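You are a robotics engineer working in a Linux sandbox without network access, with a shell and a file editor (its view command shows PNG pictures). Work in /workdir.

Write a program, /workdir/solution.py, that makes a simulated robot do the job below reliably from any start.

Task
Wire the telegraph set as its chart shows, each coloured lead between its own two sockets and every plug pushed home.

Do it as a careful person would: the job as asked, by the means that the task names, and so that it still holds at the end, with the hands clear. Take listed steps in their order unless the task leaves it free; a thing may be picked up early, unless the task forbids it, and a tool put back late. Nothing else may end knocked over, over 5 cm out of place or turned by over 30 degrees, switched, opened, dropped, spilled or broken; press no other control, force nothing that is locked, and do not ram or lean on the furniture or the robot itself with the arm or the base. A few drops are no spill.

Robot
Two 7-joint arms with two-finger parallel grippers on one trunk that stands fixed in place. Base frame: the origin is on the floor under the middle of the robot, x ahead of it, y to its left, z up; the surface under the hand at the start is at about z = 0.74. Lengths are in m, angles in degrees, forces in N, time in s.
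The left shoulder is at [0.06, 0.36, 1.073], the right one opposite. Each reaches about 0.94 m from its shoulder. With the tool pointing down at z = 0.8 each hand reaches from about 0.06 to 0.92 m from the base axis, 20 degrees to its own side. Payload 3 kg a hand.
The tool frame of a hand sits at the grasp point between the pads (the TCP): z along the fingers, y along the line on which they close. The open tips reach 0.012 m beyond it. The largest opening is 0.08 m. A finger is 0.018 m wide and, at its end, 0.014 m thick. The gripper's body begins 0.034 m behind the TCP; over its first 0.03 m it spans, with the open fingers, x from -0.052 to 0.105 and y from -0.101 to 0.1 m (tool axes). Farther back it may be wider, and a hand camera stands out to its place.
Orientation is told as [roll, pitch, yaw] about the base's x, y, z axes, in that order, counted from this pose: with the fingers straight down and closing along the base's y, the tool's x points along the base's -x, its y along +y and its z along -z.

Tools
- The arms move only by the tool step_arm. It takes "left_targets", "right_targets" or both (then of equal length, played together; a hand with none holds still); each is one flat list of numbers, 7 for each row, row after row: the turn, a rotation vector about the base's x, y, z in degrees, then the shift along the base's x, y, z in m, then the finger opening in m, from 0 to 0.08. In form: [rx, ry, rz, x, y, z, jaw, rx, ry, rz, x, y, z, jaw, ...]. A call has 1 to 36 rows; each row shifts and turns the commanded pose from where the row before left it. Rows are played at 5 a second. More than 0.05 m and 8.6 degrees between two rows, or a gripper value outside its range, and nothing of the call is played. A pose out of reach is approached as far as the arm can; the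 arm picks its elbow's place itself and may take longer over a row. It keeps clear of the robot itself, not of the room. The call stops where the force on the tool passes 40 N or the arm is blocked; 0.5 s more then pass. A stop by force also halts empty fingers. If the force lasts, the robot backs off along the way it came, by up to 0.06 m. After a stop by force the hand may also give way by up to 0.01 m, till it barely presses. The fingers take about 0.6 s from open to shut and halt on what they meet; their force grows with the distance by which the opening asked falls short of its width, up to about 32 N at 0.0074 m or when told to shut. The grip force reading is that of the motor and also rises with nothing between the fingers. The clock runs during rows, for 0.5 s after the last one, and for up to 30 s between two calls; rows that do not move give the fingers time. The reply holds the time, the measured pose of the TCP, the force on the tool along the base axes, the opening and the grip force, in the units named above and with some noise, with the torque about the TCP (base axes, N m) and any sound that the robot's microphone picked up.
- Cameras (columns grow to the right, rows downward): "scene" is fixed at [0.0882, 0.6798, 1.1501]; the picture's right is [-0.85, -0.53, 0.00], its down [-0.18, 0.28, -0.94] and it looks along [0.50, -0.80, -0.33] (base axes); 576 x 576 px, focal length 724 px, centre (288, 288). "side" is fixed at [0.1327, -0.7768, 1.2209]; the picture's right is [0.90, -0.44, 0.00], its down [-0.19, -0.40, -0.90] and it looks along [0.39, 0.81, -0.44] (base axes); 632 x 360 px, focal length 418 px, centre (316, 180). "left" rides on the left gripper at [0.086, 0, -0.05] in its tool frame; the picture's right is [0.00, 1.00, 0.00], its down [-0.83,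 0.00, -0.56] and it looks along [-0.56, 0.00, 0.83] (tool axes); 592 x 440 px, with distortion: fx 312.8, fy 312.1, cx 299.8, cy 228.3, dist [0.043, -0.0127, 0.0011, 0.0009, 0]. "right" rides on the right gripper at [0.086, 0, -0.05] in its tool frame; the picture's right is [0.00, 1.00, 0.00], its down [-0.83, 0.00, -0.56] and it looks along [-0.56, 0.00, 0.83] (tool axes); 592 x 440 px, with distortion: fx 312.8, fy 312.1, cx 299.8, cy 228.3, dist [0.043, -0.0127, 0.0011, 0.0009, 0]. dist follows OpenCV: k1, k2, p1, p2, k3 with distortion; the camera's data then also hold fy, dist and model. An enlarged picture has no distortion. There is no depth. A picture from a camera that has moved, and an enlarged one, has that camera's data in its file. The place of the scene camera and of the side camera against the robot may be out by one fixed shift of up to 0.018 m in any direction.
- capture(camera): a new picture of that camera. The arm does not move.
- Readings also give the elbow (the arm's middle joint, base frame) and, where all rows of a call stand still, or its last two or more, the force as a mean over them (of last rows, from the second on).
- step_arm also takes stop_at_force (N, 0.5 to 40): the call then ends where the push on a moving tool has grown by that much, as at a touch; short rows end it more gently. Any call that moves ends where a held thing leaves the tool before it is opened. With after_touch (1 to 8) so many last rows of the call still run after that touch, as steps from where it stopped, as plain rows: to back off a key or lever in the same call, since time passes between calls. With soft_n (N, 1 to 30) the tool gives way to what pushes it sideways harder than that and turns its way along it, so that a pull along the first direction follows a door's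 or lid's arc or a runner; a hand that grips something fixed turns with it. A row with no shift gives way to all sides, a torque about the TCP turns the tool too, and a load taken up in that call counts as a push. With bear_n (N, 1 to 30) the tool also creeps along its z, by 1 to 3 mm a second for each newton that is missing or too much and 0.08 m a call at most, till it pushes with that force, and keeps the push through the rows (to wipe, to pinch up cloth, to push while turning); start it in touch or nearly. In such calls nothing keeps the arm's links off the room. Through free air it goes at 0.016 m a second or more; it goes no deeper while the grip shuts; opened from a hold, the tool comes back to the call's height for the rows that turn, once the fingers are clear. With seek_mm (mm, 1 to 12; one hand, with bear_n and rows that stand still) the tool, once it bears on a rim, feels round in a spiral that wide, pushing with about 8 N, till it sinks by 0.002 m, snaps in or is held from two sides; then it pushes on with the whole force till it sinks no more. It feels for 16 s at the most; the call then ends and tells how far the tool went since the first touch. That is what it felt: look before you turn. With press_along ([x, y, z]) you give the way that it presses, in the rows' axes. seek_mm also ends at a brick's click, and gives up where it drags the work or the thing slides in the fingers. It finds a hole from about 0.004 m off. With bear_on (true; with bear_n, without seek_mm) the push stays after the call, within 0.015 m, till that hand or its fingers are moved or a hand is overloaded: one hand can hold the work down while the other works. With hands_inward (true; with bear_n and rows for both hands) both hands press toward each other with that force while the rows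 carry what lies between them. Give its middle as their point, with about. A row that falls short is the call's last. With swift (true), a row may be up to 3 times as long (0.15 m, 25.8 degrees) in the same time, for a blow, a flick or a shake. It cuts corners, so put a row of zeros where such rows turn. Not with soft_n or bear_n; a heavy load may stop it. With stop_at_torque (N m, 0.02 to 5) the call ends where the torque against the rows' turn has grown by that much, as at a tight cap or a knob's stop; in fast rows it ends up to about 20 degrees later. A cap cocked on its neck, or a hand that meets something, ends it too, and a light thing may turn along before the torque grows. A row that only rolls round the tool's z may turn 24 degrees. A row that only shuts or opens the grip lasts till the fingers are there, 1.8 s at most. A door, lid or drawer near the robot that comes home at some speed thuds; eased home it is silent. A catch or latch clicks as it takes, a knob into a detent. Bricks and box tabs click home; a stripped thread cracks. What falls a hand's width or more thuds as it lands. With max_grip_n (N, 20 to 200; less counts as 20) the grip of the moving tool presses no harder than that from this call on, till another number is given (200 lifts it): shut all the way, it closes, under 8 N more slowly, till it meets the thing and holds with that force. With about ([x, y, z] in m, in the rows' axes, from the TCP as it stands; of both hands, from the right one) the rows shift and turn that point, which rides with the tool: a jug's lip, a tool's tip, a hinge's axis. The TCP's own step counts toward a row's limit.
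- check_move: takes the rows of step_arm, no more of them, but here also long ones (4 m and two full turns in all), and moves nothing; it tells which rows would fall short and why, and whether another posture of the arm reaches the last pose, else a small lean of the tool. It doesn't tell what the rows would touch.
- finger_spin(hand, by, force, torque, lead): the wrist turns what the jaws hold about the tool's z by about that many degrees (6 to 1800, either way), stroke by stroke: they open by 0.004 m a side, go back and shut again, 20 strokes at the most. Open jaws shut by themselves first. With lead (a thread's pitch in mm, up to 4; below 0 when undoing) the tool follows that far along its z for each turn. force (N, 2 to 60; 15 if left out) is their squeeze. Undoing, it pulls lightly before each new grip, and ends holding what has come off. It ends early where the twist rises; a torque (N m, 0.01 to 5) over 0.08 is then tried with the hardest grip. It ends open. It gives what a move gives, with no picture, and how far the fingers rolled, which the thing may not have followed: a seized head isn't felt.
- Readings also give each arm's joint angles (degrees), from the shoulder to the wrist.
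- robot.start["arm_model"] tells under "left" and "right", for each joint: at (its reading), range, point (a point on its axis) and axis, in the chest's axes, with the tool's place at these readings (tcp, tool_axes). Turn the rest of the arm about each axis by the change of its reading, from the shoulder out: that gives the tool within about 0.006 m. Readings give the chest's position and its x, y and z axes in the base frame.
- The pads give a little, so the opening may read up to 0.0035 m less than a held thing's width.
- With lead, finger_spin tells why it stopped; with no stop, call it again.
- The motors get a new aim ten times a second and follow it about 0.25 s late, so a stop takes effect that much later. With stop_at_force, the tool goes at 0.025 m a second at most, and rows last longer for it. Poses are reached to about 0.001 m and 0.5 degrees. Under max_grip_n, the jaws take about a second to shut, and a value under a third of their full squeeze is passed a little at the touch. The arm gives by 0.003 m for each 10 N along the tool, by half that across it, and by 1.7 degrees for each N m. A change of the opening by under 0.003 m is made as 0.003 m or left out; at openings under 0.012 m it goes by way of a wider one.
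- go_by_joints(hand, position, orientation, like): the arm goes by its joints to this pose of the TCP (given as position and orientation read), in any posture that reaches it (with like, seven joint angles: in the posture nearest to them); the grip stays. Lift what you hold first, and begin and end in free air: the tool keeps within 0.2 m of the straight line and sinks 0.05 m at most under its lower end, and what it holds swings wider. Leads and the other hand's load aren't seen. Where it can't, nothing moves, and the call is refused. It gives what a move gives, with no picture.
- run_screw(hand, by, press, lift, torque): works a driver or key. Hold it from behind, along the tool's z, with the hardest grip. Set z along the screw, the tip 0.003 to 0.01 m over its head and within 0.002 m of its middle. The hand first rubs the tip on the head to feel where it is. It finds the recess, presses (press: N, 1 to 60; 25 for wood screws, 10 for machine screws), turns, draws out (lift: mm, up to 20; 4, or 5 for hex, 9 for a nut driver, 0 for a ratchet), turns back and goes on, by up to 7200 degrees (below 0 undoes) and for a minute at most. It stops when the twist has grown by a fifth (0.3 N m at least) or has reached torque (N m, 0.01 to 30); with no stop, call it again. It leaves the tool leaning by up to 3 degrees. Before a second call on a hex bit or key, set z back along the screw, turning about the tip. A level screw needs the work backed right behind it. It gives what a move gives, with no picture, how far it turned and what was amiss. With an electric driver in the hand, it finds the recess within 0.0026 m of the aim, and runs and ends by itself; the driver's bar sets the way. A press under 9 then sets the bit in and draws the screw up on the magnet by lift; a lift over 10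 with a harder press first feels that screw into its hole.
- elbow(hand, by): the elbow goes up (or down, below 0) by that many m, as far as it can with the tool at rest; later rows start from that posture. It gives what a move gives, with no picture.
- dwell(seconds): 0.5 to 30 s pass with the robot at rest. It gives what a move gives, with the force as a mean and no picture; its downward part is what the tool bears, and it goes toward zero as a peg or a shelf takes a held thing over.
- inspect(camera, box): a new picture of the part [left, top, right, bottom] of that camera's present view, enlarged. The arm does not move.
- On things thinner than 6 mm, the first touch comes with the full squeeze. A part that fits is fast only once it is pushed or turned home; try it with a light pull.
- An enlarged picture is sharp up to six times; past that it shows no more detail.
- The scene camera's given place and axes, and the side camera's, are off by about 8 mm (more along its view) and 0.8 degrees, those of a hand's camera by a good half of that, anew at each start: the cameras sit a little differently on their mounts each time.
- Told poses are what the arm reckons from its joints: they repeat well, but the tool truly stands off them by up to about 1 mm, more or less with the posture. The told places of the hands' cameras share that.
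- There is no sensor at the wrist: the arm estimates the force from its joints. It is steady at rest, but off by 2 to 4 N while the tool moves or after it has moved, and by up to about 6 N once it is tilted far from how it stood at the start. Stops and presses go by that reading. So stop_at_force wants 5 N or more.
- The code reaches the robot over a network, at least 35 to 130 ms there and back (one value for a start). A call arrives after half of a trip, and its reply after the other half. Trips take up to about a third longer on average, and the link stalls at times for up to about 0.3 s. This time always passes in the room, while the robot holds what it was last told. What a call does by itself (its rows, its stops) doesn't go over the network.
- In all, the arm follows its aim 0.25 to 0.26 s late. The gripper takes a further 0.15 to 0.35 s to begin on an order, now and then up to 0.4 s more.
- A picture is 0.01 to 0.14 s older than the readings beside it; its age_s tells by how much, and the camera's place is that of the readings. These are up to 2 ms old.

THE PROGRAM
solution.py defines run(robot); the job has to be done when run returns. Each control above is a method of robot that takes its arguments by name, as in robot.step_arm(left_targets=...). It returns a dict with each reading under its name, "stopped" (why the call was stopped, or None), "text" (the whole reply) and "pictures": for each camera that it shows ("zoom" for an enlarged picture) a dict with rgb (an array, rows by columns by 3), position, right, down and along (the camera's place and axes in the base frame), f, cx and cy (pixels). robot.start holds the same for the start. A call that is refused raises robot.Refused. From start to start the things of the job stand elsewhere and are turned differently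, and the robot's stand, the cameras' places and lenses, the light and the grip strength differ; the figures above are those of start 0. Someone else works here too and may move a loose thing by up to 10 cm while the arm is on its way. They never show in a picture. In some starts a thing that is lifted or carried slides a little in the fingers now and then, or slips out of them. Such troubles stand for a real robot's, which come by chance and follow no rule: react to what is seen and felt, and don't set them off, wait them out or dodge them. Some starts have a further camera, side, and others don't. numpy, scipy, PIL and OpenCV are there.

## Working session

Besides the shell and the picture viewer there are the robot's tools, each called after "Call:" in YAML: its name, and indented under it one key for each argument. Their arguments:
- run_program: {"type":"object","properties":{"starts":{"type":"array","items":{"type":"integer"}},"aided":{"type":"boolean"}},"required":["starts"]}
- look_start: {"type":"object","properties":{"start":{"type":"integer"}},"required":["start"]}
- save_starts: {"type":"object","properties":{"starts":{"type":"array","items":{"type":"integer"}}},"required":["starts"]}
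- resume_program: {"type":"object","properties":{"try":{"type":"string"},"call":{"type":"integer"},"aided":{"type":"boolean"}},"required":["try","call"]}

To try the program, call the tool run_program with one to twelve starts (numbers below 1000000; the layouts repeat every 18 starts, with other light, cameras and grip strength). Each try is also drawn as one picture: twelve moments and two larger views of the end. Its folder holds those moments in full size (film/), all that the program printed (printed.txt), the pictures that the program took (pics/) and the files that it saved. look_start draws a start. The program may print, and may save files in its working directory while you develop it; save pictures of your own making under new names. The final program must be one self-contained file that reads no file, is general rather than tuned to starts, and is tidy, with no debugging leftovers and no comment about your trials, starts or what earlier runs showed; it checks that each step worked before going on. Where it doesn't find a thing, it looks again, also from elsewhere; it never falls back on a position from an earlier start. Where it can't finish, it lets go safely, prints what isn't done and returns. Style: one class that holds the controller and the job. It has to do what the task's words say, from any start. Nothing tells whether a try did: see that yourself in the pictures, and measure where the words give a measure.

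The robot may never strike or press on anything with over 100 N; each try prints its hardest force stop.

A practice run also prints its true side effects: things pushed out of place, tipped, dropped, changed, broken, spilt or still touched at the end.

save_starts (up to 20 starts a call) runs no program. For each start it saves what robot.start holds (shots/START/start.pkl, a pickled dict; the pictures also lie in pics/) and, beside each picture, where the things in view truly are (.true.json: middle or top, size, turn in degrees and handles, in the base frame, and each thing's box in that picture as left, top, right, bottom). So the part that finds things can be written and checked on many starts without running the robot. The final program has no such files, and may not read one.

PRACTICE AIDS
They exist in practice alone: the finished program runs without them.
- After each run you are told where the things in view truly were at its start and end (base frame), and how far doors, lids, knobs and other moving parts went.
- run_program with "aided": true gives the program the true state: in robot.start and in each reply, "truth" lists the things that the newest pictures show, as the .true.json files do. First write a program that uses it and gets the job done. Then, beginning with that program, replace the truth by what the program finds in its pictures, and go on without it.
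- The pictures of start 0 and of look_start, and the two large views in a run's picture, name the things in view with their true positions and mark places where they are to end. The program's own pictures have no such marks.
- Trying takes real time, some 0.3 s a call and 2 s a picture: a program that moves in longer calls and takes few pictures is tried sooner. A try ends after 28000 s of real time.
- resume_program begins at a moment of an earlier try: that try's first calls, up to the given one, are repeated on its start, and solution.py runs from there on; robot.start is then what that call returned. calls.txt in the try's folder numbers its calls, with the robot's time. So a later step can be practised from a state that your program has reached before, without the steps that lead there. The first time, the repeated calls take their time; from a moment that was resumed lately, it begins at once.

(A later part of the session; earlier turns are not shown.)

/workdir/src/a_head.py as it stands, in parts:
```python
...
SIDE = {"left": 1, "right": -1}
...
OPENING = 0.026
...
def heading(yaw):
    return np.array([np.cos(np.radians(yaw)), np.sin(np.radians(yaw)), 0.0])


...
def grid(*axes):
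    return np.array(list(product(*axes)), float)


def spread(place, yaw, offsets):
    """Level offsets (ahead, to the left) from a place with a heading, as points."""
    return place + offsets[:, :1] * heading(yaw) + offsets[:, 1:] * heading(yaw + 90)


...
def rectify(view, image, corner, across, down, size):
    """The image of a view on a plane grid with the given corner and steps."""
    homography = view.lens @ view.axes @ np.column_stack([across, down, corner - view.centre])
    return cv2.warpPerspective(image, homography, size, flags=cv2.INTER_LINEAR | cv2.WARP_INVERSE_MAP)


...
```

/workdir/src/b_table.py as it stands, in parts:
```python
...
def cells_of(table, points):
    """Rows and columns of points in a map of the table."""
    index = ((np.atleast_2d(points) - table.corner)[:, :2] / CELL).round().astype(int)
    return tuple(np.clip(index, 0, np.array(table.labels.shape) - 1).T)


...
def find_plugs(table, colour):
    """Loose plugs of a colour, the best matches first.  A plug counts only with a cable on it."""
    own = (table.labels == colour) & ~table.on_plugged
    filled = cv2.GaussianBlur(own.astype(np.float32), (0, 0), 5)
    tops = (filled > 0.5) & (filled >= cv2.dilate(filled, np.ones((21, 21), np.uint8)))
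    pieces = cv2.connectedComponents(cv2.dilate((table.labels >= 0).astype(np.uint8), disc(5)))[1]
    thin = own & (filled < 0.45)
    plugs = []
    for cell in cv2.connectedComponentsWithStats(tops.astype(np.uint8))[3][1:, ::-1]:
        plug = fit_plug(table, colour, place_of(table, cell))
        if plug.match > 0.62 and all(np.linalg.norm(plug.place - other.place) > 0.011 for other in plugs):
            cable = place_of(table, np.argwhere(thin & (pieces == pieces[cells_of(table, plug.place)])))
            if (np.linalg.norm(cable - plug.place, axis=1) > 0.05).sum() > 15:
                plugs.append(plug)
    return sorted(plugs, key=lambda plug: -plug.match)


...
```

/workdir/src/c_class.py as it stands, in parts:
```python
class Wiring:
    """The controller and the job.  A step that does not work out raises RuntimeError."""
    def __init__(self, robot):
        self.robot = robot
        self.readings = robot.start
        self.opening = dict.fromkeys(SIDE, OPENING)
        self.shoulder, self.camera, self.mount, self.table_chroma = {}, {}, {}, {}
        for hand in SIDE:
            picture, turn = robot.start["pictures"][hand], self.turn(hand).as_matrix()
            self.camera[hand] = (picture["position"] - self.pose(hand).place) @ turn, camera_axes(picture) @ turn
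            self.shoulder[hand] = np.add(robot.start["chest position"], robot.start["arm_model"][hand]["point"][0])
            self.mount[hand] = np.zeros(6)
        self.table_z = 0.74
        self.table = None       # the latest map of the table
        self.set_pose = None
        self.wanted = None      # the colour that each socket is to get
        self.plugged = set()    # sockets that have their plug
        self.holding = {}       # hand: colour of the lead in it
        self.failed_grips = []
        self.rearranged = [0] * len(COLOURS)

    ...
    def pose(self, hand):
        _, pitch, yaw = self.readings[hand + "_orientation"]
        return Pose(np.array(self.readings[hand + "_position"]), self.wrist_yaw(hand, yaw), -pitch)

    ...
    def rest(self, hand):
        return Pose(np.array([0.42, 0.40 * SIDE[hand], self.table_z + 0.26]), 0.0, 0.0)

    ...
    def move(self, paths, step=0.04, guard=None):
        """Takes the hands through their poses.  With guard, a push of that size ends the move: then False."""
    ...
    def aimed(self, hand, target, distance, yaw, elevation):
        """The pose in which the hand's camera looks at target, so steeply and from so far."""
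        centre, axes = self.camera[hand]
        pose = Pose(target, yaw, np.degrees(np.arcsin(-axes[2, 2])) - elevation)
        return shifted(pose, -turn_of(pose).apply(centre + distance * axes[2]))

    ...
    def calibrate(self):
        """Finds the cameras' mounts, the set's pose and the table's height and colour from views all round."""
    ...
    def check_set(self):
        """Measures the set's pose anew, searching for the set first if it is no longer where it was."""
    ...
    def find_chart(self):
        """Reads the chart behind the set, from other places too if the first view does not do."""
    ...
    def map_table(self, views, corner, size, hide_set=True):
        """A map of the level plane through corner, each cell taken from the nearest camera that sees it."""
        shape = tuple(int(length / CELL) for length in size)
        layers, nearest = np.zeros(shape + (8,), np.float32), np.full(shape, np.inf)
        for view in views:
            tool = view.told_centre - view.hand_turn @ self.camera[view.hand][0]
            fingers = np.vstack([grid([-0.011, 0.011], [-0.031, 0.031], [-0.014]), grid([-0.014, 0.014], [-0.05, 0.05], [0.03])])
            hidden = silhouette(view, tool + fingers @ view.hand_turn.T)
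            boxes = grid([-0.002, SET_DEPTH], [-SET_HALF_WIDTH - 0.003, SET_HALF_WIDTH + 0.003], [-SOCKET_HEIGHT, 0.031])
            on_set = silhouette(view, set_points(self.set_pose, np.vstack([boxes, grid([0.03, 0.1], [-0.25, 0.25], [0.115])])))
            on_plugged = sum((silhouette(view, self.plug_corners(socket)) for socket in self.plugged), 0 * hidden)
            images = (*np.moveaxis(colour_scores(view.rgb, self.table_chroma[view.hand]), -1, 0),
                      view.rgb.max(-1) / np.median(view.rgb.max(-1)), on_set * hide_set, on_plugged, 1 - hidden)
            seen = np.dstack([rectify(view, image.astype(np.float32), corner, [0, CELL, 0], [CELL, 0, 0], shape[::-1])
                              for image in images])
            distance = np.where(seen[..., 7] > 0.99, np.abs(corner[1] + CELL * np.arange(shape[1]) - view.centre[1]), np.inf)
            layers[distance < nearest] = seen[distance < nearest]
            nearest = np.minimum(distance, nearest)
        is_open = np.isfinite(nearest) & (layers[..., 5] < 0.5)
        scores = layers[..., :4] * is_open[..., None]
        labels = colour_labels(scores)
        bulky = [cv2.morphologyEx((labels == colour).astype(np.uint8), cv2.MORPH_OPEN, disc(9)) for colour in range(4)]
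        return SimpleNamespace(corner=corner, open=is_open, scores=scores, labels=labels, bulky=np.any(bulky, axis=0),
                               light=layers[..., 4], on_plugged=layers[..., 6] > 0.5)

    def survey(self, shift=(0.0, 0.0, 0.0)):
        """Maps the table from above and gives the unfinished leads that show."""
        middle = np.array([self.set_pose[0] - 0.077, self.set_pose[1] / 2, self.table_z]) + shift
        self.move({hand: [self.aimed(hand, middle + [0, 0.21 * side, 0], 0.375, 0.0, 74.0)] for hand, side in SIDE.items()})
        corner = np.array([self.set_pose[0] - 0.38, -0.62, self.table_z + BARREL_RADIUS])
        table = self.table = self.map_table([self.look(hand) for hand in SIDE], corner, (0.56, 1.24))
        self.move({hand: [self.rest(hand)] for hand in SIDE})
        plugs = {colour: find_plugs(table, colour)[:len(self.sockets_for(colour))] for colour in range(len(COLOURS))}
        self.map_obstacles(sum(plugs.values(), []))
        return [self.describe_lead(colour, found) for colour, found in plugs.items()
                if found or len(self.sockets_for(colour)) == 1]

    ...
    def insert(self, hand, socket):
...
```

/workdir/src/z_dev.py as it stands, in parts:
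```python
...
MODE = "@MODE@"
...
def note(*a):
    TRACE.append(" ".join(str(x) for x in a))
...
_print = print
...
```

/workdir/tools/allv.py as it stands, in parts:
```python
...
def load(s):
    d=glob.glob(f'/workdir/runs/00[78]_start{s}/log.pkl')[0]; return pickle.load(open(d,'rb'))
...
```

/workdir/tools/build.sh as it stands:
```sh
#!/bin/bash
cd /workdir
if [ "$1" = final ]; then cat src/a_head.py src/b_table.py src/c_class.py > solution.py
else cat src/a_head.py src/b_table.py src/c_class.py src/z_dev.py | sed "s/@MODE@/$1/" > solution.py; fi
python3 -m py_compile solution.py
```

```bash
cd /workdir && cat src/z_dev.py; cut -c1-300 runs/012_start0/trace.txt | grep -v '^      #' | head -70; ls runs/012_start0/pics; cat tools/mont.py
```

```text
# ================================================================================== development hooks
import pickle, time, traceback, functools, sys
np.set_printoptions(precision=4, suppress=True, linewidth=200)
MODE = "@MODE@"
TRACE = []
def note(*a):
    TRACE.append(" ".join(str(x) for x in a))
class Recorder:
    def __init__(self, robot):
        self._r = robot; self.Refused = robot.Refused; self.start = robot.start; self.log = [("start", {}, self.pack(robot.start))]; self.t = 0
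    @staticmethod
    def pack(reply):
        out = dict(reply)
        if reply.get("pictures"):
            out["pictures"] = {k: {**p, "rgb": cv2.imencode(".png", np.ascontiguousarray(p["rgb"]))[1]} for k, p in reply["pictures"].items()}
        return out
    def __getattr__(self, name):
        def call(**k):
            reply = getattr(self._r, name)(**k)
            self.log.append((name, k, self.pack(reply))); self.t = reply.get("time", self.t)
            if name == "step_arm":
                hs = [h for h in SIDE if h + "_targets" in k]; opt = {a: b for a, b in k.items() if not a.endswith("targets") and a != "press_along"}
                extra = [l for l in reply["text"].split("\n") if not l.startswith(("time", "left_", "right_", "chest", "left joints", "right joints", "truth", "stopped"))]
                note(f"      #{len(self.log)-1} t{self.t}", opt or "", *[f"{h[0]} {reply[h+'_position']} {reply[h+'_orientation']} F{reply[h+'_ft_force']} o{reply[h+'_opening']}" for h in hs], reply["stopped"] or "", *extra)
            elif name == "check_move":
                if "short" in reply["text"]: note("      check:", reply["text"][:130])
            else: note(f"      #{len(self.log)-1} {name} {k}")
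            return reply
        return call
def brief(x):
    if isinstance(x, SimpleNamespace):
        if hasattr(x, "ends"): return f"<{COLOURS[x.colour]} cov{x.covered or ''} {'TRAPPED' if x.trapped else ''} " + " ".join(brief(e) for e in x.ends) + ">"
        if hasattr(x, "plug"): return f"[{x.path[0,:2].round(3)} " + (f"{x.plug.yaw:.0f} m{x.plug.match:.2f}" if x.plug else "noplug") + f" L{len(x.path)*5} " + (f"{x.grip.hand[0]} {x.grip.cost:.2f}" if x.grip else "NOGRIP") + "]"
        return "."
    if isinstance(x, (list, tuple)): return "(" + ", ".join(brief(e) for e in x) + ")"
    if isinstance(x, float): return f"{x:.4g}"
    return str(x)
def traced(f, name):
    @functools.wraps(f)
    def g(*a, **k):
        if name not in QUIET: note(">", name, brief(a[1:] if isinstance(a[0], Wiring) else a))
        t = time.process_time()
        try: r = f(*a, **k)
        except Exception as e:
            note("!", name, repr(e)); raise
        if r is not None: note("<", name, brief(r), f"{time.process_time()-t:.1f}s")
        if name == "calibrate": note("mount", {h: (m * np.repeat([1e3, 57.3], 3)).round(2) for h, m in a[0].mount.items()}, a[0].table_z, a[0].table_chroma)
        if name == "survey": note("edge", a[0].table.edge)
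        return r
    return g
QUIET = {"fit_set", "search_set", "fit_held_plug", "read_chart", "touch_down", "survey", "held_plug", "aim_at", "push_home"}
for n in "calibrate check_set fit_set survey wire pull_free rake drag put_plug_down pick_plug pick_cable insert aim_at push_home touch_down check_plugs push_again lift_by_both_plugs lift_by_one_plug".split():
    setattr(Wiring, n, traced(getattr(Wiring, n), n))
for n in "search_set read_chart fit_held_plug".split(): globals()[n] = traced(globals()[n], n)
_print = print
def print(*a):
    note("PRINT", *a); _print(*a)
def run(robot):
    rec = Recorder(robot); job = Wiring(rec)
    try:
        if MODE == "look":
            job.calibrate(); job.find_chart(); job.check_set(); job.survey()
        else: job.run()
    except BaseException:
        note(traceback.format_exc()); _print(traceback.format_exc()[-700:])
    finally:
        open("trace.txt", "w").write("\n".join(TRACE) + "\n"); pickle.dump(rec.log, open("log.pkl", "wb"))
        _print("steps:", " ".join(l.split()[1] for l in TRACE if l.startswith("> ") and l.split()[1] in ("wire", "rake", "drag", "pull_free", "put_plug_down", "push_again")))
> calibrate ()
< search_set (0.7685051, [ 0.5613 -0.1074  0.774   6.      0.    ]) 3.3s
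< fit_set ([ 0.5538 -0.1178  0.774   6.8632  0.0553], ((0, 1, 2, 3, 4, 5), (2, 3, 4, 5, 6, 7), (0, 1, 2, 3), (3, 4, 5, 6, 7), (0, 1, 2, 3, 4), (5, 6, 7), (0, 1, 2, 3, 4, 5, 6, 7), (4, 5, 6, 7), (0, 1, 2, 3, 4), (3, 4, 5, 6, 7))) 0.4s
< fit_set ([ 0.5539 -0.1178  0.7741  6.8459  0.1462], ((0, 1, 2, 3, 4, 5), (2, 3, 4, 5, 6, 7), (0, 1, 2, 3), (0, 1, 2, 3, 4, 5, 6, 7), (0, 1, 2, 3, 4), (3, 4, 5, 6, 7), (0, 1, 2, 3, 4, 5, 6, 7), (4, 5, 6, 7), (0, 1, 2, 3, 4), (3, 4, 5, 6, 7))) 0.3s
< fit_set ([ 0.5539 -0.1178  0.7741  6.8418  0.1504], ((0, 1, 2, 3, 4, 5), (2, 3, 4, 5, 6, 7), (0, 1, 2, 3), (0, 1, 2, 3, 4, 5, 6, 7), (0, 1, 2, 3, 4), (3, 4, 5, 6, 7), (0, 1, 2, 3, 4, 5, 6, 7), (4, 5, 6, 7), (0, 1, 2, 3, 4), (3, 4, 5, 6, 7))) 0.3s
mount {'left': array([-6.67, -6.16,  5.78, -0.15,  0.26, -0.13]), 'right': array([ 0.82,  2.21, -2.4 , -0.02, -0.44, -0.63])} 0.7395536039240975 {'left': array([ 0.3284, -0.5171], dtype=float32), 'right': array([ 0.3766, -0.5331], dtype=float32)}
< read_chart (2, 0, 0, 1, 2, 3, 1, 3) 0.1s
> check_set ()
< fit_set ([ 0.5539 -0.118   0.7745  6.8367  0.1303], ((0, 1, 2, 3, 4, 5), (2, 3, 4, 5, 6, 7))) 0.0s
< survey (<red cov{np.int64(3)}  [[0.474 0.208] 82 m0.95 L480 l 1.19] [[ 0.394 -0.254] -100 m0.98 L480 r -0.05]>, <yellow cov{np.int64(2)}  [[0.338 0.104] 95 m0.97 L480 NOGRIP] [[ 0.37  -0.365] -87 m0.95 L480 r -0.07]>, <green cov{np.int64(3)}  [[0.458 0.278] 87 m0.97 L480 l -0.05] [[ 0.338 -0.17 ] 
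edge 0.238947307139676
000_left.json
000_left.png
000_right.json
000_right.png
000_scene.json
000_scene.png
000_side.json
000_side.png
002_left.json
002_left.png
005_left.json
005_left.png
006_right.json
006_right.png
008_left.json
008_left.png
009_right.json
009_right.png
011_left.json
011_left.png
012_right.json
012_right.png
015_left.json
015_left.png
016_right.json
016_right.png
018_left.json
018_left.png
019_right.json
019_right.png
023_zoom.json
023_zoom.png
025_left.json
025_left.png
026_right.json
026_right.png
029_left.json
029_left.png
030_right.json
030_right.png
import sys, cv2, numpy as np
def mont(files, cols, out, scale=1.0, labels=None):
    ims=[cv2.imread(f) if isinstance(f,str) else f for f in files]
    ims=[i if i is not None else np.zeros((50,50,3),np.uint8) for i in ims]
    ims=[cv2.resize(i,None,fx=scale,fy=scale,interpolation=cv2.INTER_AREA if scale<1 else cv2.INTER_CUBIC) for i in ims]
    h=max(i.shape[0] for i in ims); w=max(i.shape[1] for i in ims)
    rows=(len(ims)+cols-1)//cols
    M=np.zeros((rows*h,cols*w,3),np.uint8)
    for k,i in enumerate(ims):
        r,c=divmod(k,cols); M[r*h:r*h+i.shape[0],c*w:c*w+i.shape[1]]=i
        lab=labels[k] if labels else (files[k][-28:] if isinstance(files[k],str) else str(k))
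        cv2.putText(M,lab,(c*w+3,r*h+14),0,0.45,(0,255,255),1)
    cv2.imwrite(out,M)
if __name__=='__main__':
    mont(sys.argv[4:],int(sys.argv[2]),sys.argv[1],float(sys.argv[3]))
```

View /workdir/start0/pics/000_scene.png

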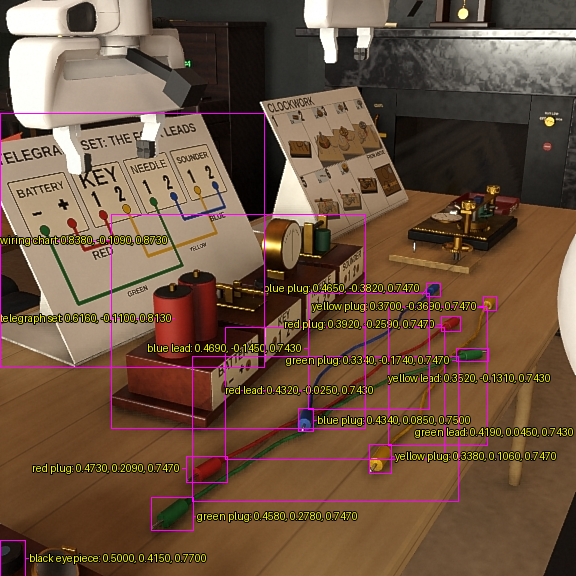

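```bash
cd /workdir && cat > tools/replay.py <<'EOF'
import sys, pickle, cv2, numpy as np, types, os
np.set_printoptions(precision=4, suppress=True, linewidth=200)
def core():
    m = types.ModuleType("core")
    src = "".join(open(f"/workdir/src/{n}.py").read() for n in ("a_head", "b_table", "c_class"))
    open("/workdir/tmp/core.py", "w").write(src)
    exec(compile(src, "/workdir/tmp/core.py", "exec"), m.__dict__)
    return m
C = core()
def unpack(reply):
    out = dict(reply)
    if reply.get("pictures"):
        out["pictures"] = {k: {**p, "rgb": cv2.imdecode(p["rgb"], 1)} for k, p in reply["pictures"].items()}
    return out
class End(BaseException): pass
class Replay:
    class Refused(Exception): pass
    def __init__(self, run):
        self.log = pickle.load(open(f"/workdir/runs/{run}/log.pkl", "rb")); self.i = 0
        self.start = unpack(self.log[0][2])
    def __getattr__(self, name):
        def call(**k):
            if name == "check_move":
                for n, kk, r in self.log:
                    if n == name and kk.keys() == k.keys() and all(len(kk[a]) == len(k[a]) and np.allclose(kk[a], k[a], atol=1e-3) for a in k): return r
                return {"text": "every row is in reach"}
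            while True:
                self.i += 1
                if self.i >= len(self.log): raise End()
                if self.log[self.i][0] == name: return unpack(self.log[self.i][2])
        return call
BGR = np.array([[40, 40, 255], [0, 220, 255], [40, 200, 40], [255, 90, 30], [70, 70, 70]], np.uint8)
def flip(im): return np.ascontiguousarray(im[::-1, ::-1])
def draw_table(job, leads=(), views=None):
    t = job.table
    im = BGR[t.labels].copy()
    im[(t.labels < 0) & ~t.open] = (20, 20, 20)
    if hasattr(t, "room"):
        im[(t.room == 0) & (t.labels < 0) & t.open] = (160, 0, 160)
        im[(t.set_room == 0) & (t.labels < 0)] = (60, 20, 60)
        im[int((t.edge - t.corner[0]) / C.CELL)] = 255
    def px(p): return tuple(int(v) for v in ((np.asarray(p) - t.corner)[:2] / C.CELL)[::-1])
    for lead in leads:
        for end in lead.ends:
            for p in end.path[::2]: cv2.circle(im, px(p), 1, (255, 255, 255), -1)
            if end.plug:
                cv2.circle(im, px(end.plug.place), 16, (255, 255, 255), 1)
                cv2.line(im, px(end.plug.place), px(end.plug.place + 0.04 * C.heading(end.plug.yaw)), (255, 255, 255), 1)
            if end.grip:
                for p in C.spread(end.grip.pose.place, end.grip.pose.yaw, C.FINGERS): im[px(p)[::-1]] = (255, 255, 0)
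    return flip(im)
def top_rgb(job, view, corner=None, shape=None):
    t = job.table
    corner = t.corner if corner is None else corner; shape = shape or t.labels.shape
    return flip(C.rectify(view, view.rgb, corner, [0, C.CELL, 0], [C.CELL, 0, 0], shape[::-1])[..., ::-1])
def keep_views(job):
    job.views = []
    look = job.look
    def g(*a, **k):
        v = look(*a, **k); job.views.append(v); return v
    job.look = g
EOF
cat > tools/r1.py <<'EOF'
import sys; sys.path.insert(0,'/workdir/tools')
from replay import *
run=sys.argv[1]
job=C.Wiring(Replay(run)); keep_views(job)
job.calibrate(); job.find_chart(); job.check_set(); leads=job.survey()
a,b=[top_rgb(job,v) for v in job.views[-2:]]
rgb=a.copy(); rgb[:,620:]=b[:,620:]
cv2.imwrite('/workdir/tmp/o.png',np.vstack([rgb,draw_table(job,leads)]))
cv2.imwrite('/workdir/tmp/o2.png',np.hstack([v.rgb[...,::-1] for v in job.views[-2:]]))
EOF
python3 tools/r1.py 012_start10
```

```text
(no output)
```

View /workdir/tmp/o.png

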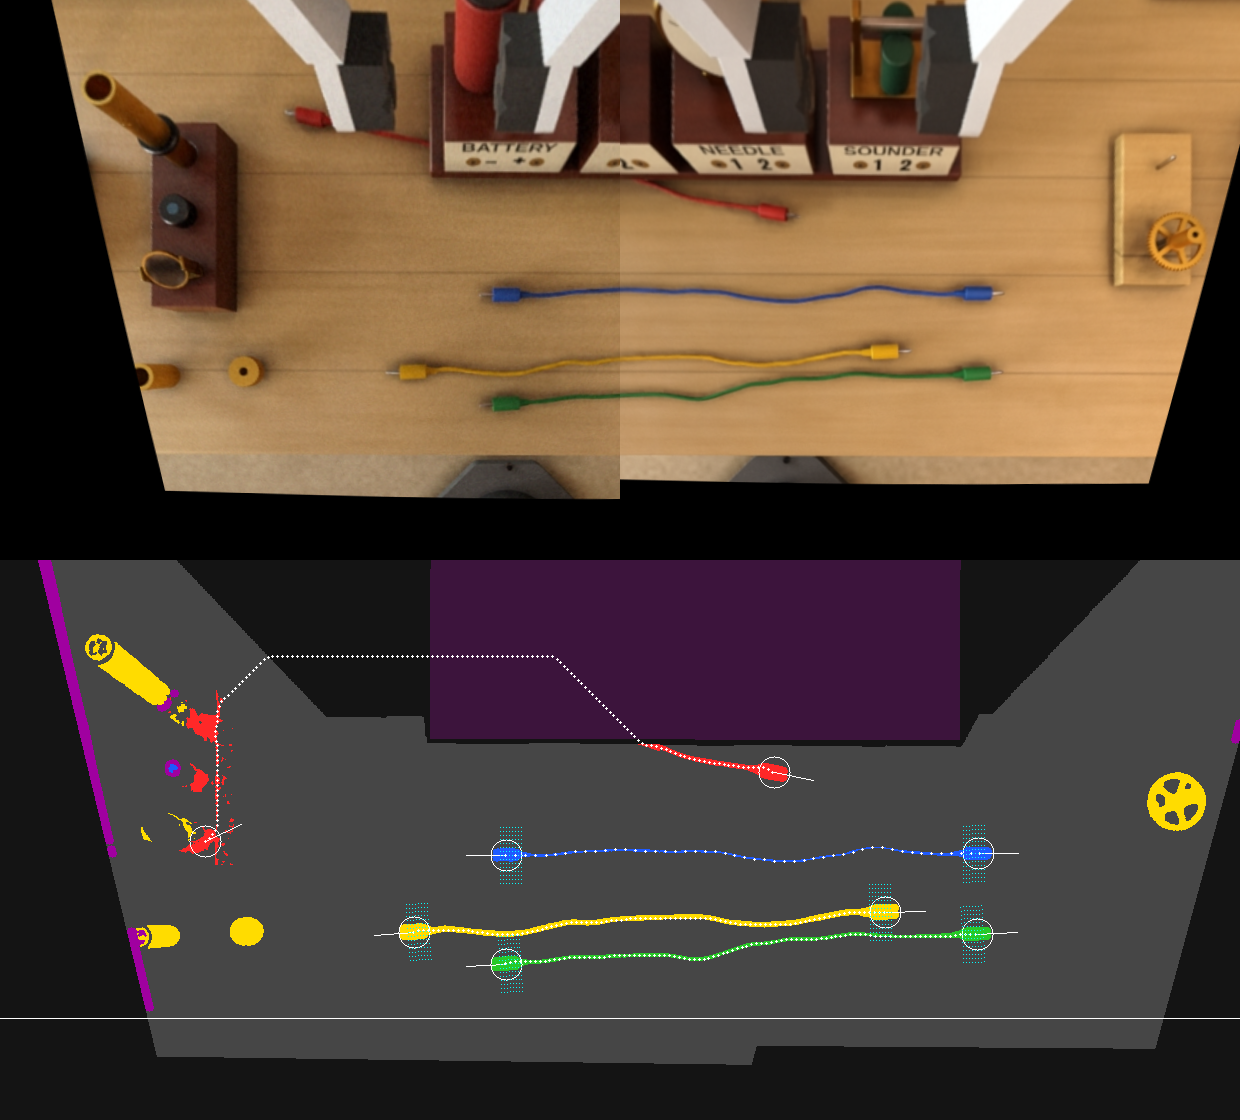

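```bash
cd /workdir && python3 - <<'EOF'
import re
p='src/c_class.py'; s=open(p).read()
s=s.replace("""fingers = np.vstack([grid([-0.011, 0.011], [-0.031, 0.031], [-0.014]), grid([-0.014, 0.014], [-0.05, 0.05], [0.03])])
""","""tips, roots = self.opening[view.hand] / 2 + np.array([0.016, 0.034])
            fingers = np.vstack([grid([-0.011, 0.011], [-tips, tips], [-0.014]), grid([-0.014, 0.014], [-roots, roots], [0.03])])
""")
s=s.replace("""        middle = np.array([self.set_pose[0] - 0.077, self.set_pose[1] / 2, self.table_z]) + shift
        self.move({hand: [self.aimed(hand, middle + [0, 0.21 * side, 0], 0.375, 0.0, 74.0)] for hand, side in SIDE.items()})
""","""        middle = np.array([self.set_pose[0] - 0.055, self.set_pose[1] / 2, self.table_z]) + shift
        self.opening = dict.fromkeys(SIDE, 0.002)
        self.move({hand: [self.aimed(hand, middle + [0, 0.21 * side, 0], 0.39, 0.0, 74.0)] for hand, side in SIDE.items()})
""")
s=s.replace("""        self.move({hand: [self.rest(hand)] for hand in SIDE})
        plugs = {""","""        self.opening = dict.fromkeys(SIDE, OPENING)
        self.move({hand: [self.rest(hand)] for hand in SIDE})
        plugs = {""")
open(p,'w').write(s)
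p='src/b_table.py'; s=open(p).read()
s=s.replace("""        if plug.match > 0.62 and all(""","""        barrel = spread(plug.place, plug.yaw, grid(np.arange(-0.01, 0.011, 0.002), [-0.004, -0.002, 0, 0.002, 0.004]))
        strength = np.median(table.scores[..., colour][cells_of(table, barrel)])
        if plug.match > 0.68 and strength > 0.52 and all(""")
open(p,'w').write(s)
p='src/z_dev.py'; s=open(p).read()
s=s.replace("""def print(*a):
    note("PRINT", *a); _print(*a)
""","""SETBACKS = [0]
def print(*a):
    note("PRINT", *a); _print(*a)
    SETBACKS[0] += 1
    if MODE.startswith("max") and SETBACKS[0] >= int(MODE[3:]) and "wired" not in a[0]: raise KeyboardInterrupt("dev stop")
""")
s=s.replace("""    except BaseException:
""","""    except KeyboardInterrupt: pass
    except BaseException:
""")
open(p,'w').write(s)
EOF
tools/build.sh max2
```

```text
(no output)
```

Call:
run_program:
  starts: [1,3,5,6]
  aided: true

```text
start 1: the program ran to its end; ended at 121 s after 89 calls; force stops 0; side effects: tg blue a is still touched; tg blue b is still touched; picture: runs/013_start1/film.png
truly, at the start (base frame, m): red lead middle [0.509, 0.091, 0.743]; red plug middle [0.515, 0.329, 0.747], turned 0.0 degrees; red plug middle [0.499, -0.147, 0.747], turned 178.0 degrees; yellow lead middle [0.556, 0.099, 0.743]; yellow plug middle [0.565, 0.337, 0.747], turned -2.0 degrees; yellow plug middle [0.55, -0.139, 0.747], turned 178.0 degrees; blue lead middle [0.451, -0.082, 0.744]; blue plug middle [0.43, 0.152, 0.75], turned 13.0 degrees; blue plug middle [0.428, -0.318, 0.747], turned 168.0 degrees; green lead middle [0.409, 0.017, 0.743]; green plug middle [0.456, 0.25, 0.747], turned -12.0 degrees; green plug middle [0.359, -0.216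, 0.747], turned 168.0 degrees; lens tube middle [0.605, 0.465, 0.8], turned -90.0 degrees; new wheel middle [0.53, -0.485, 0.772], turned -90.0 degrees; black eyepiece middle [0.55, 0.465, 0.77], turned -90.0 degrees; swivel mirror middle [0.494, 0.465, 0.784], turned -75.0 degrees
truly, at the end (base frame, m): red lead middle [0.507, 0.091, 0.743]; red plug middle [0.515, 0.329, 0.747], turned 0.0 degrees; red plug middle [0.49, -0.147, 0.747], turned 175.0 degrees; yellow lead middle [0.538, 0.099, 0.743]; yellow plug middle [0.564, 0.335, 0.747], turned -1.0 degrees; yellow plug middle [0.505, -0.136, 0.747], turned 176.0 degrees; blue lead middle [0.362, -0.233, 0.907]; blue plug middle [0.48, -0.096, 0.914], turned -93.0 degrees; blue plug middle [0.436, -0.376, 0.974], turned -93.0 degrees; green lead middle [0.409, 0.017, 0.743]; green plug middle [0.457, 0.25, 0.747], turned -12.0 degrees; green plug middle [0.36, -0.216, 0.747], turned 168.0 degrees; new wheel middle [0.53, -0.485, 0.772], turned -90.0 degrees; telegraph set middle [0.695, -0.035, 0.813], turned -93.0 degrees; wheel stand middle [0.57, -0.485, 0.756], turned -90.0 degrees; thumb nut middle [0.555, -0.614, 0.82], turned -90.0 degrees
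blue lead: SOUNDER 2 is not to be seen
blue lead: the left hand does not reach NEEDLE 2
steps: rake wire

start 3: the program ran to its end; ended at 160 s after 125 calls; force stops 0; side effects: tg red a is still touched; tg red b is still touched; tg blue lead is still touched; picture: runs/013_start3/film.png
truly, at the start (base frame, m): red lead middle [0.503, 0.03, 0.743]; red plug middle [0.504, 0.268, 0.747], turned 0.0 degrees; red plug middle [0.502, -0.208, 0.747], turned 180.0 degrees; yellow lead middle [0.392, -0.12, 0.743]; yellow plug middle [0.409, 0.117, 0.747], turned -4.0 degrees; yellow plug middle [0.382, -0.358, 0.747], turned 177.0 degrees; blue lead middle [0.443, -0.024, 0.743]; blue plug middle [0.425, 0.213, 0.747], turned 2.0 degrees; blue plug middle [0.459, -0.262, 0.747], turned -175.0 degrees; green lead middle [0.423, 0.066, 0.744]; green plug middle [0.462, 0.3, 0.747], turned -8.0 degrees; green plug middle [0.351, -0.156, 0.747], turned 147.0 degrees; telegraph set middle [0.639, 0.004, 0.813], turned -96.0 degrees; new wheel middle [0.53, -0.485, 0.772], turned -90.0 degrees; wiring chart middle [0.843, -0.028, 0.873], turned -89.0 degrees; lens tube middle [0.605, 0.465, 0.8], turned -90.0 degrees
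truly, at the end (base frame, m): red lead middle [0.34, 0.194, 0.903]; red plug middle [0.435, 0.323, 0.968], turned -95.0 degrees; red plug middle [0.434, 0.04, 0.912], turned -96.0 degrees; yellow lead middle [0.392, -0.12, 0.743]; yellow plug middle [0.406, 0.117, 0.747], turned -5.0 degrees; yellow plug middle [0.381, -0.358, 0.747], turned 176.0 degrees; blue lead middle [0.378, 0.021, 0.81]; blue plug middle [0.428, 0.139, 0.747], turned 160.0 degrees; blue plug middle [0.466, 0.027, 0.852], turned 162.0 degrees; green lead middle [0.424, 0.068, 0.744]; green plug middle [0.463, 0.302, 0.747], turned -6.0 degrees; green plug middle [0.351, -0.155, 0.747], turned 148.0 degrees; swivel mirror middle [0.494, 0.465, 0.784], turned -75.0 degrees; telegraph set middle [0.639, 0.004, 0.813], turned -96.0 degrees; knurled nut middle [0.405, 0.42, 0.747], turned -90.0 degrees; black eyepiece middle [0.55, 0.465, 0.77], turned -90.0 degrees
red lead: BATTERY + is not to be seen
red lead: the right hand does not reach KEY 1
steps: rake rake rake wire

start 5: the program ran to its end; ended at 110 s after 90 calls; force stops 0; side effects: tg blue a is still touched; tg blue b is still touched; picture: runs/013_start5/film.png
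truly, at the start (base frame, m): red lead middle [0.569, -0.012, 0.743]; red plug middle [0.568, 0.226, 0.747], turned 0.0 degrees; red plug middle [0.569, -0.25, 0.747], turned -180.0 degrees; yellow lead middle [0.475, -0.094, 0.743]; yellow plug middle [0.483, 0.141, 0.747], turned -8.0 degrees; yellow plug middle [0.469, -0.331, 0.747], turned 178.0 degrees; blue lead middle [0.469, -0.016, 0.744]; blue plug middle [0.515, 0.217, 0.747], turned -10.0 degrees; blue plug middle [0.441, -0.25, 0.747], turned 175.0 degrees; green lead middle [0.527, 0.128, 0.743]; green plug middle [0.552, 0.365, 0.747], turned -6.0 degrees; green plug middle [0.5, -0.108, 0.747], turned 174.0 degrees; new wheel middle [0.58, -0.435, 0.772], turned -90.0 degrees; knurled nut middle [0.455, 0.47, 0.747], turned -90.0 degrees; wheel stand middle [0.62, -0.435, 0.756], turned -90.0 degrees; swivel mirror middle [0.544, 0.515, 0.784], turned -75.0 degrees
truly, at the end (base frame, m): red lead middle [0.554, -0.012, 0.743]; red plug middle [0.568, 0.226, 0.747], turned 0.0 degrees; red plug middle [0.523, -0.247, 0.747], turned 175.0 degrees; yellow lead middle [0.475, -0.094, 0.743]; yellow plug middle [0.482, 0.142, 0.747], turned -7.0 degrees; yellow plug middle [0.468, -0.331, 0.747], turned 177.0 degrees; blue lead middle [0.382, -0.299, 0.9]; blue plug middle [0.503, -0.166, 0.907], turned -95.0 degrees; blue plug middle [0.453, -0.442, 0.971], turned -94.0 degrees; green lead middle [0.525, 0.129, 0.743]; green plug middle [0.553, 0.365, 0.747], turned -8.0 degrees; green plug middle [0.501, -0.107, 0.747], turned 173.0 degrees; new wheel middle [0.58, -0.435, 0.772], turned -90.0 degrees; thumb nut middle [0.605, -0.564, 0.82], turned -90.0 degrees; wheel stand middle [0.62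, -0.435, 0.756], turned -90.0 degrees; clock bridge middle [0.605, -0.645, 0.817], turned -90.0 degrees
blue lead: SOUNDER 2 is not to be seen
blue lead: the left hand does not reach NEEDLE 2
steps: rake wire

start 6: the program ran to its end; ended at 163 s after 121 calls; force stops 0; side effects: tg green a is still touched; tg green b is still touched; picture: runs/013_start6/film.png
truly, at the start (base frame, m): red lead middle [0.531, 0.044, 0.743]; red plug middle [0.53, 0.282, 0.747], turned 0.0 degrees; red plug middle [0.532, -0.194, 0.747], turned -180.0 degrees; yellow lead middle [0.378, 0.036, 0.743]; yellow plug middle [0.406, 0.263, 0.747], turned -26.0 degrees; yellow plug middle [0.369, -0.2, 0.747], turned 166.0 degrees; blue lead middle [0.462, 0.058, 0.743]; blue plug middle [0.45, 0.295, 0.747], turned 3.0 degrees; blue plug middle [0.471, -0.18, 0.747], turned -177.0 degrees; green lead middle [0.416, 0.13, 0.744]; green plug middle [0.448, 0.365, 0.747], turned -10.0 degrees; green plug middle [0.351, -0.095, 0.747], turned 156.0 degrees; lens tube middle [0.605, 0.565, 0.8], turned -90.0 degrees; swivel mirror middle [0.494, 0.565, 0.784], turned -75.0 degrees; black eyepiece middle [0.55, 0.565, 0.77], turned -90.0 degrees; new wheel middle [0.53, -0.385, 0.772], turned -90.0 degrees
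truly, at the end (base frame, m): red lead middle [0.491, 0.047, 0.743]; red plug middle [0.484, 0.283, 0.747], turned 4.0 degrees; red plug middle [0.467, -0.188, 0.747], turned 178.0 degrees; yellow lead middle [0.378, 0.036, 0.743]; yellow plug middle [0.406, 0.264, 0.747], turned -26.0 degrees; yellow plug middle [0.368, -0.2, 0.747], turned 166.0 degrees; blue lead middle [0.459, 0.057, 0.743]; blue plug middle [0.45, 0.295, 0.747], turned 3.0 degrees; blue plug middle [0.453, -0.18, 0.747], turned 175.0 degrees; green lead middle [0.354, 0.215, 0.902]; green plug middle [0.469, 0.35, 0.911], turned -92.0 degrees; green plug middle [0.429, 0.072, 0.971], turned -92.0 degrees; knurled nut middle [0.405, 0.52, 0.747], turned -90.0 degrees; swivel mirror middle [0.494, 0.565, 0.784], turned -75.0 degrees; black eyepiece middle [0.55, 0.565, 0.77], turned -90.0 degrees; optics block middle [0.55, 0.565, 0.757], turned -90.0 degrees
green lead: BATTERY - is not to be seen
green lead: NEEDLE 1 is not to be seen
steps: rake rake wire
```

```bash
cd /workdir && cut -c1-330 runs/013_start1/trace.txt | tail -n +38
```

```text
> rake (<yellow cov  [[0.564 0.334] 89 m0.91 L480 l -0.07] [[ 0.551 -0.137] -94 m0.94 L480 NOGRIP]>, [[ 0.551 -0.137] -94 m0.94 L480 NOGRIP])
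      #36 t36.5  r [0.566, -0.1007, 0.9184] [0.1, -14.7, -3.2] F[-1.1, -0.4, -0.1] o0.0 
      #37 t37.9  r [0.5657, -0.0974, 0.8002] [0.3, -15.3, -3.7] F[0.7, 0.4, 1.0] o0.0 
      #38 t41.5 {'stop_at_force': 8} r [0.5655, -0.0965, 0.7591] [-0.4, -14.9, -3.1] F[0.8, -0.5, -1.2] o0.0 
      #39 t44.1 {'stop_at_force': 6} r [0.5652, -0.0969, 0.7534] [0.1, -14.7, -3.2] F[0.9, -0.9, -0.7] o0.0 stopped in row 10 (right hand): the force on the tool changed by as much as was asked; the commanded pose now lies on the row's line, as far along as the tool got
      #40 t44.9  r [0.5655, -0.098, 0.7534] [0.2, -15.2, -3.8] F[0.6, -0.7, -1.0] o0.0 
< touch_down 0.0003613 0.0s
      #41 t47.7 {'stop_at_force': 15} r [0.5123, -0.0952, 0.7537] [-0.2, -15.4, -3.6] F[0.2, -0.3, 0.8] o0.0 
      #42 t48.6  r [0.5202, -0.0951, 0.7842] [-0.3, -15.3, -3.6] F[0.2, 0.8, 0.3] o0.0 
      #43 t50.2  r [0.5066, -0.0944, 0.9178] [0.2, -15.2, -3.7] F[-0.5, -0.7, 0.5] o0.0 
< rake True 0.0s
      #44 t51.7  l [0.4199, 0.3995, 0.9993] [-0.1, 0.5, 0.1] F[2.3, -0.8, -1.3] o0.0255 r [0.5067, -0.0946, 0.9187] [0.3, -15.2, -3.7] F[-0.7, -0.7, 0.6] o0.026 
> check_set ()
      #45 t54.7  l [0.5102, 0.1369, 0.9668] [0.0, -10.6, -3.2] F[0.9, -0.1, -0.6] o0.0255 r [0.4892, -0.1842, 0.967] [-0.4, -11.0, -3.3] F[-0.5, -0.3, 1.4] o0.026 
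      #46 capture {'camera': 'left'}
      #47 capture {'camera': 'right'}
< fit_set ([ 0.632  -0.0321  0.7734 -3.3839 -0.0028], ((0, 1, 2, 3, 4, 5), (2, 3, 4, 5, 6, 7))) 0.0s
      #48 t57.2  l [0.5343, 0.1927, 1.0399] [0.3, 18.1, 0.1] F[0.9, -0.4, -0.8] o0.0014 r [0.5356, -0.2261, 1.0402] [0.3, 18.1, 0.0] F[0.3, 0.8, 0.7] o0.0021 
      #49 capture {'camera': 'left'}
      #50 capture {'camera': 'right'}
      #51 t59.8  l [0.4207, 0.3998, 0.9981] [-0.2, 0.0, -0.4] F[0.6, -2.9, -0.7] o0.0262 r [0.4202, -0.3995, 0.9992] [0.0, 0.4, 0.3] F[0.0, -0.2, -0.4] o0.026 
< survey (<red cov  [[0.514 0.328] 90 m0.96 L485 l -0.06] [[ 0.49  -0.146] -95 m0.94 L485 NOGRIP]>, <yellow cov  [[0.562 0.332] 91 m0.91 L480 l -0.07] [[ 0.505 -0.133] -95 m0.92 L480 NOGRIP]>, <green cov{np.int64(3)}  [[0.454 0.248] 79 m0.98 L485 l -0.05] [[ 0.358 -0.216] -102 m0.99 L485 r -0.04]>, <blue cov  [[0.43 0.15] 101 m0
edge 0.3459737176422988
> wire (<blue cov  [[0.43 0.15] 101 m0.98 L485 l 0.27] [[ 0.428 -0.318] -101 m0.97 L485 r -0.06]>)
> pick_plug (3, (0.271, left, ([0.4307 0.145  0.7464], 82.74, 12)))
      #58 t65.2  l [0.4306, 0.1457, 0.9196] [0.0, -12.1, 83.1] F[-0.8, -1.5, -1.4] o0.0262 
      #59 inspect {'camera': 'left', 'box': [179, 13, 409, 185]}
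      #60 t67.7  l [0.4312, 0.1492, 0.7998] [-0.2, -11.9, 84.4] F[1.6, -1.6, -1.5] o0.0262 
      #61 t70.3 {'stop_at_force': 8} l [0.431, 0.1494, 0.7604] [0.2, -11.8, 84.3] F[0.4, -1.0, -2.2] o0.0262 
      #62 t72.7 {'stop_at_force': 6} l [0.4311, 0.1495, 0.754] [-0.1, -12.2, 84.8] F[0.9, -0.5, -2.3] o0.0262 stopped in row 9 (left hand): the force on the tool changed by as much as was asked; the commanded pose now lies on the row's line, as far along as the tool got
      #63 t73.5  l [0.431, 0.1494, 0.7551] [-0.1, -12.2, 84.2] F[1.3, -1.4, -1.2] o0.0262 
< touch_down 0.0009613 0.0s
      #64 t74.9  l [0.431, 0.1494, 0.755] [-0.1, -12.2, 84.3] F[1.2, -1.3, -1.2] o0.0126 
> pick_plug (3, (-0.06249, right, ([ 0.4287 -0.3124  0.7464], -101.3, 12)))
      #65 t78.4  r [0.4284, -0.313, 0.9193] [-0.1, -11.8, -101.4] F[0.4, -0.2, -0.5] o0.026 
      #66 inspect {'camera': 'right', 'box': [187, 15, 421, 190]}
      #67 t80.6  r [0.4287, -0.3143, 0.8] [0.3, -12.2, -101.3] F[-0.6, -0.4, -0.1] o0.026 
      #68 t83.2 {'stop_at_force': 8} r [0.4284, -0.3149, 0.7597] [-0.4, -11.9, -101.2] F[0.0, -0.4, 0.0] o0.026 
      #69 t85.5 {'stop_at_force': 6} r [0.4285, -0.3139, 0.7542] [0.2, -12.1, -101.3] F[0.6, 0.1, 0.8] o0.026 stopped in row 9 (right hand): the force on the tool changed by as much as was asked; the commanded pose now lies on the row's line, as far along as the tool got
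      #70 t86.4  r [0.4284, -0.3138, 0.7553] [0.3, -12.1, -101.3] F[0.3, 0.2, 0.7] o0.026 
< touch_down 0.001161 0.0s
      #71 t87.6  r [0.4285, -0.3139, 0.7553] [0.1, -11.7, -101.3] F[0.2, -0.1, 1.1] o0.0129 
> lift_by_both_plugs ()
      #72 t98.2 {'stop_at_force': 20} l [0.3922, 0.1474, 0.9934] [-0.1, -12.0, 76.6] F[0.5, 0.2, -0.7] o0.0126 r [0.3664, -0.2825, 0.9943] [-0.1, -12.2, -83.3] F[0.3, -1.3, 0.8] o0.0129 
      #73 t101.0  l [0.4384, 0.0794, 0.9933] [0.0, -11.9, -3.0] F[0.7, -1.8, -0.3] o0.0126 r [0.4202, -0.2194, 0.9925] [-0.1, -12.1, -3.8] F[0.4, -1.9, -0.3] o0.0129 
> insert (right, 7)
      #75 t103.6  l [0.4857, 0.0322, 0.9196] [0.0, -11.9, -3.6] F[1.4, -1.0, -1.3] o0.0126 r [0.5442, -0.2516, 0.8334] [0.0, -12.0, -2.9] F[-0.1, 0.1, -0.1] o0.0129 
      #76 capture {'camera': 'right'}
< fit_set ([ 0.6317 -0.0321  0.7736 -3.4183  0.0038], ((5, 6))) 0.0s
      #77 t105.3  r [0.4685, -0.2469, 0.9196] [-0.2, -12.0, -3.2] F[0.9, -0.4, -1.6] o0.0129 
      #78 t106.5  r [0.4401, -0.245, 0.9799] [0.4, -15.5, -3.7] F[1.6, 0.8, -1.2] o0.0129 
      #79 capture {'camera': 'right'}
< search_set (0.57162356, [ 0.6238 -0.1596  0.7734 -4.      0.    ]) 3.7s
      #80 capture {'camera': 'right'}
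< fit_set ([ 0.6239 -0.1611  0.7737 -3.4203  0.0142], ((1, 2, 3, 4, 5))) 0.0s
      #82 t113.4  l [0.4767, -0.0961, 0.9192] [0.0, -11.9, -3.6] F[-0.5, -1.6, -1.8] o0.0126 r [0.5352, -0.3806, 0.833] [-0.1, -12.4, -3.4] F[0.8, 0.7, 0.3] o0.0129 
      #83 capture {'camera': 'right'}
< fit_set ([ 0.6241 -0.1617  0.7737 -3.4121  0.0141], ((5))) 0.0s
      #84 t115.2  r [0.4603, -0.3754, 0.9187] [-0.1, -12.1, -3.4] F[0.1, -0.8, 0.1] o0.0129 
      #85 t116.4  r [0.4313, -0.3751, 0.9807] [-0.1, -15.4, -3.5] F[0.8, -0.3, 0.1] o0.0129 
      #86 capture {'camera': 'right'}
< search_set (0.4627879, [ 0.6146 -0.2913  0.7734 -4.      0.    ]) 3.6s
      #87 capture {'camera': 'right'}
< fit_set ([ 0.6162 -0.2908  0.7738 -3.4239  0.0123], ((1, 2, 3))) 0.0s
! aim_at RuntimeError('SOUNDER 2 is not to be seen')
! insert RuntimeError('SOUNDER 2 is not to be seen')
PRINT blue lead: SOUNDER 2 is not to be seen
      #88 t121.3  r [0.4312, -0.375, 0.9809] [-0.1, -15.5, -3.4] F[0.6, 0.0, 0.5] o0.0129 
> insert (left, 5)
      check: left hand would fall short: row 1, 2 (row 1: the arm is stretched; short by 0.012 m and 0.0 degrees; no clear posture reaches the 
! aim_at RuntimeError('the left hand does not reach NEEDLE 2')
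! insert RuntimeError('the left hand does not reach NEEDLE 2')
PRINT blue lead: the left hand does not reach NEEDLE 2
```

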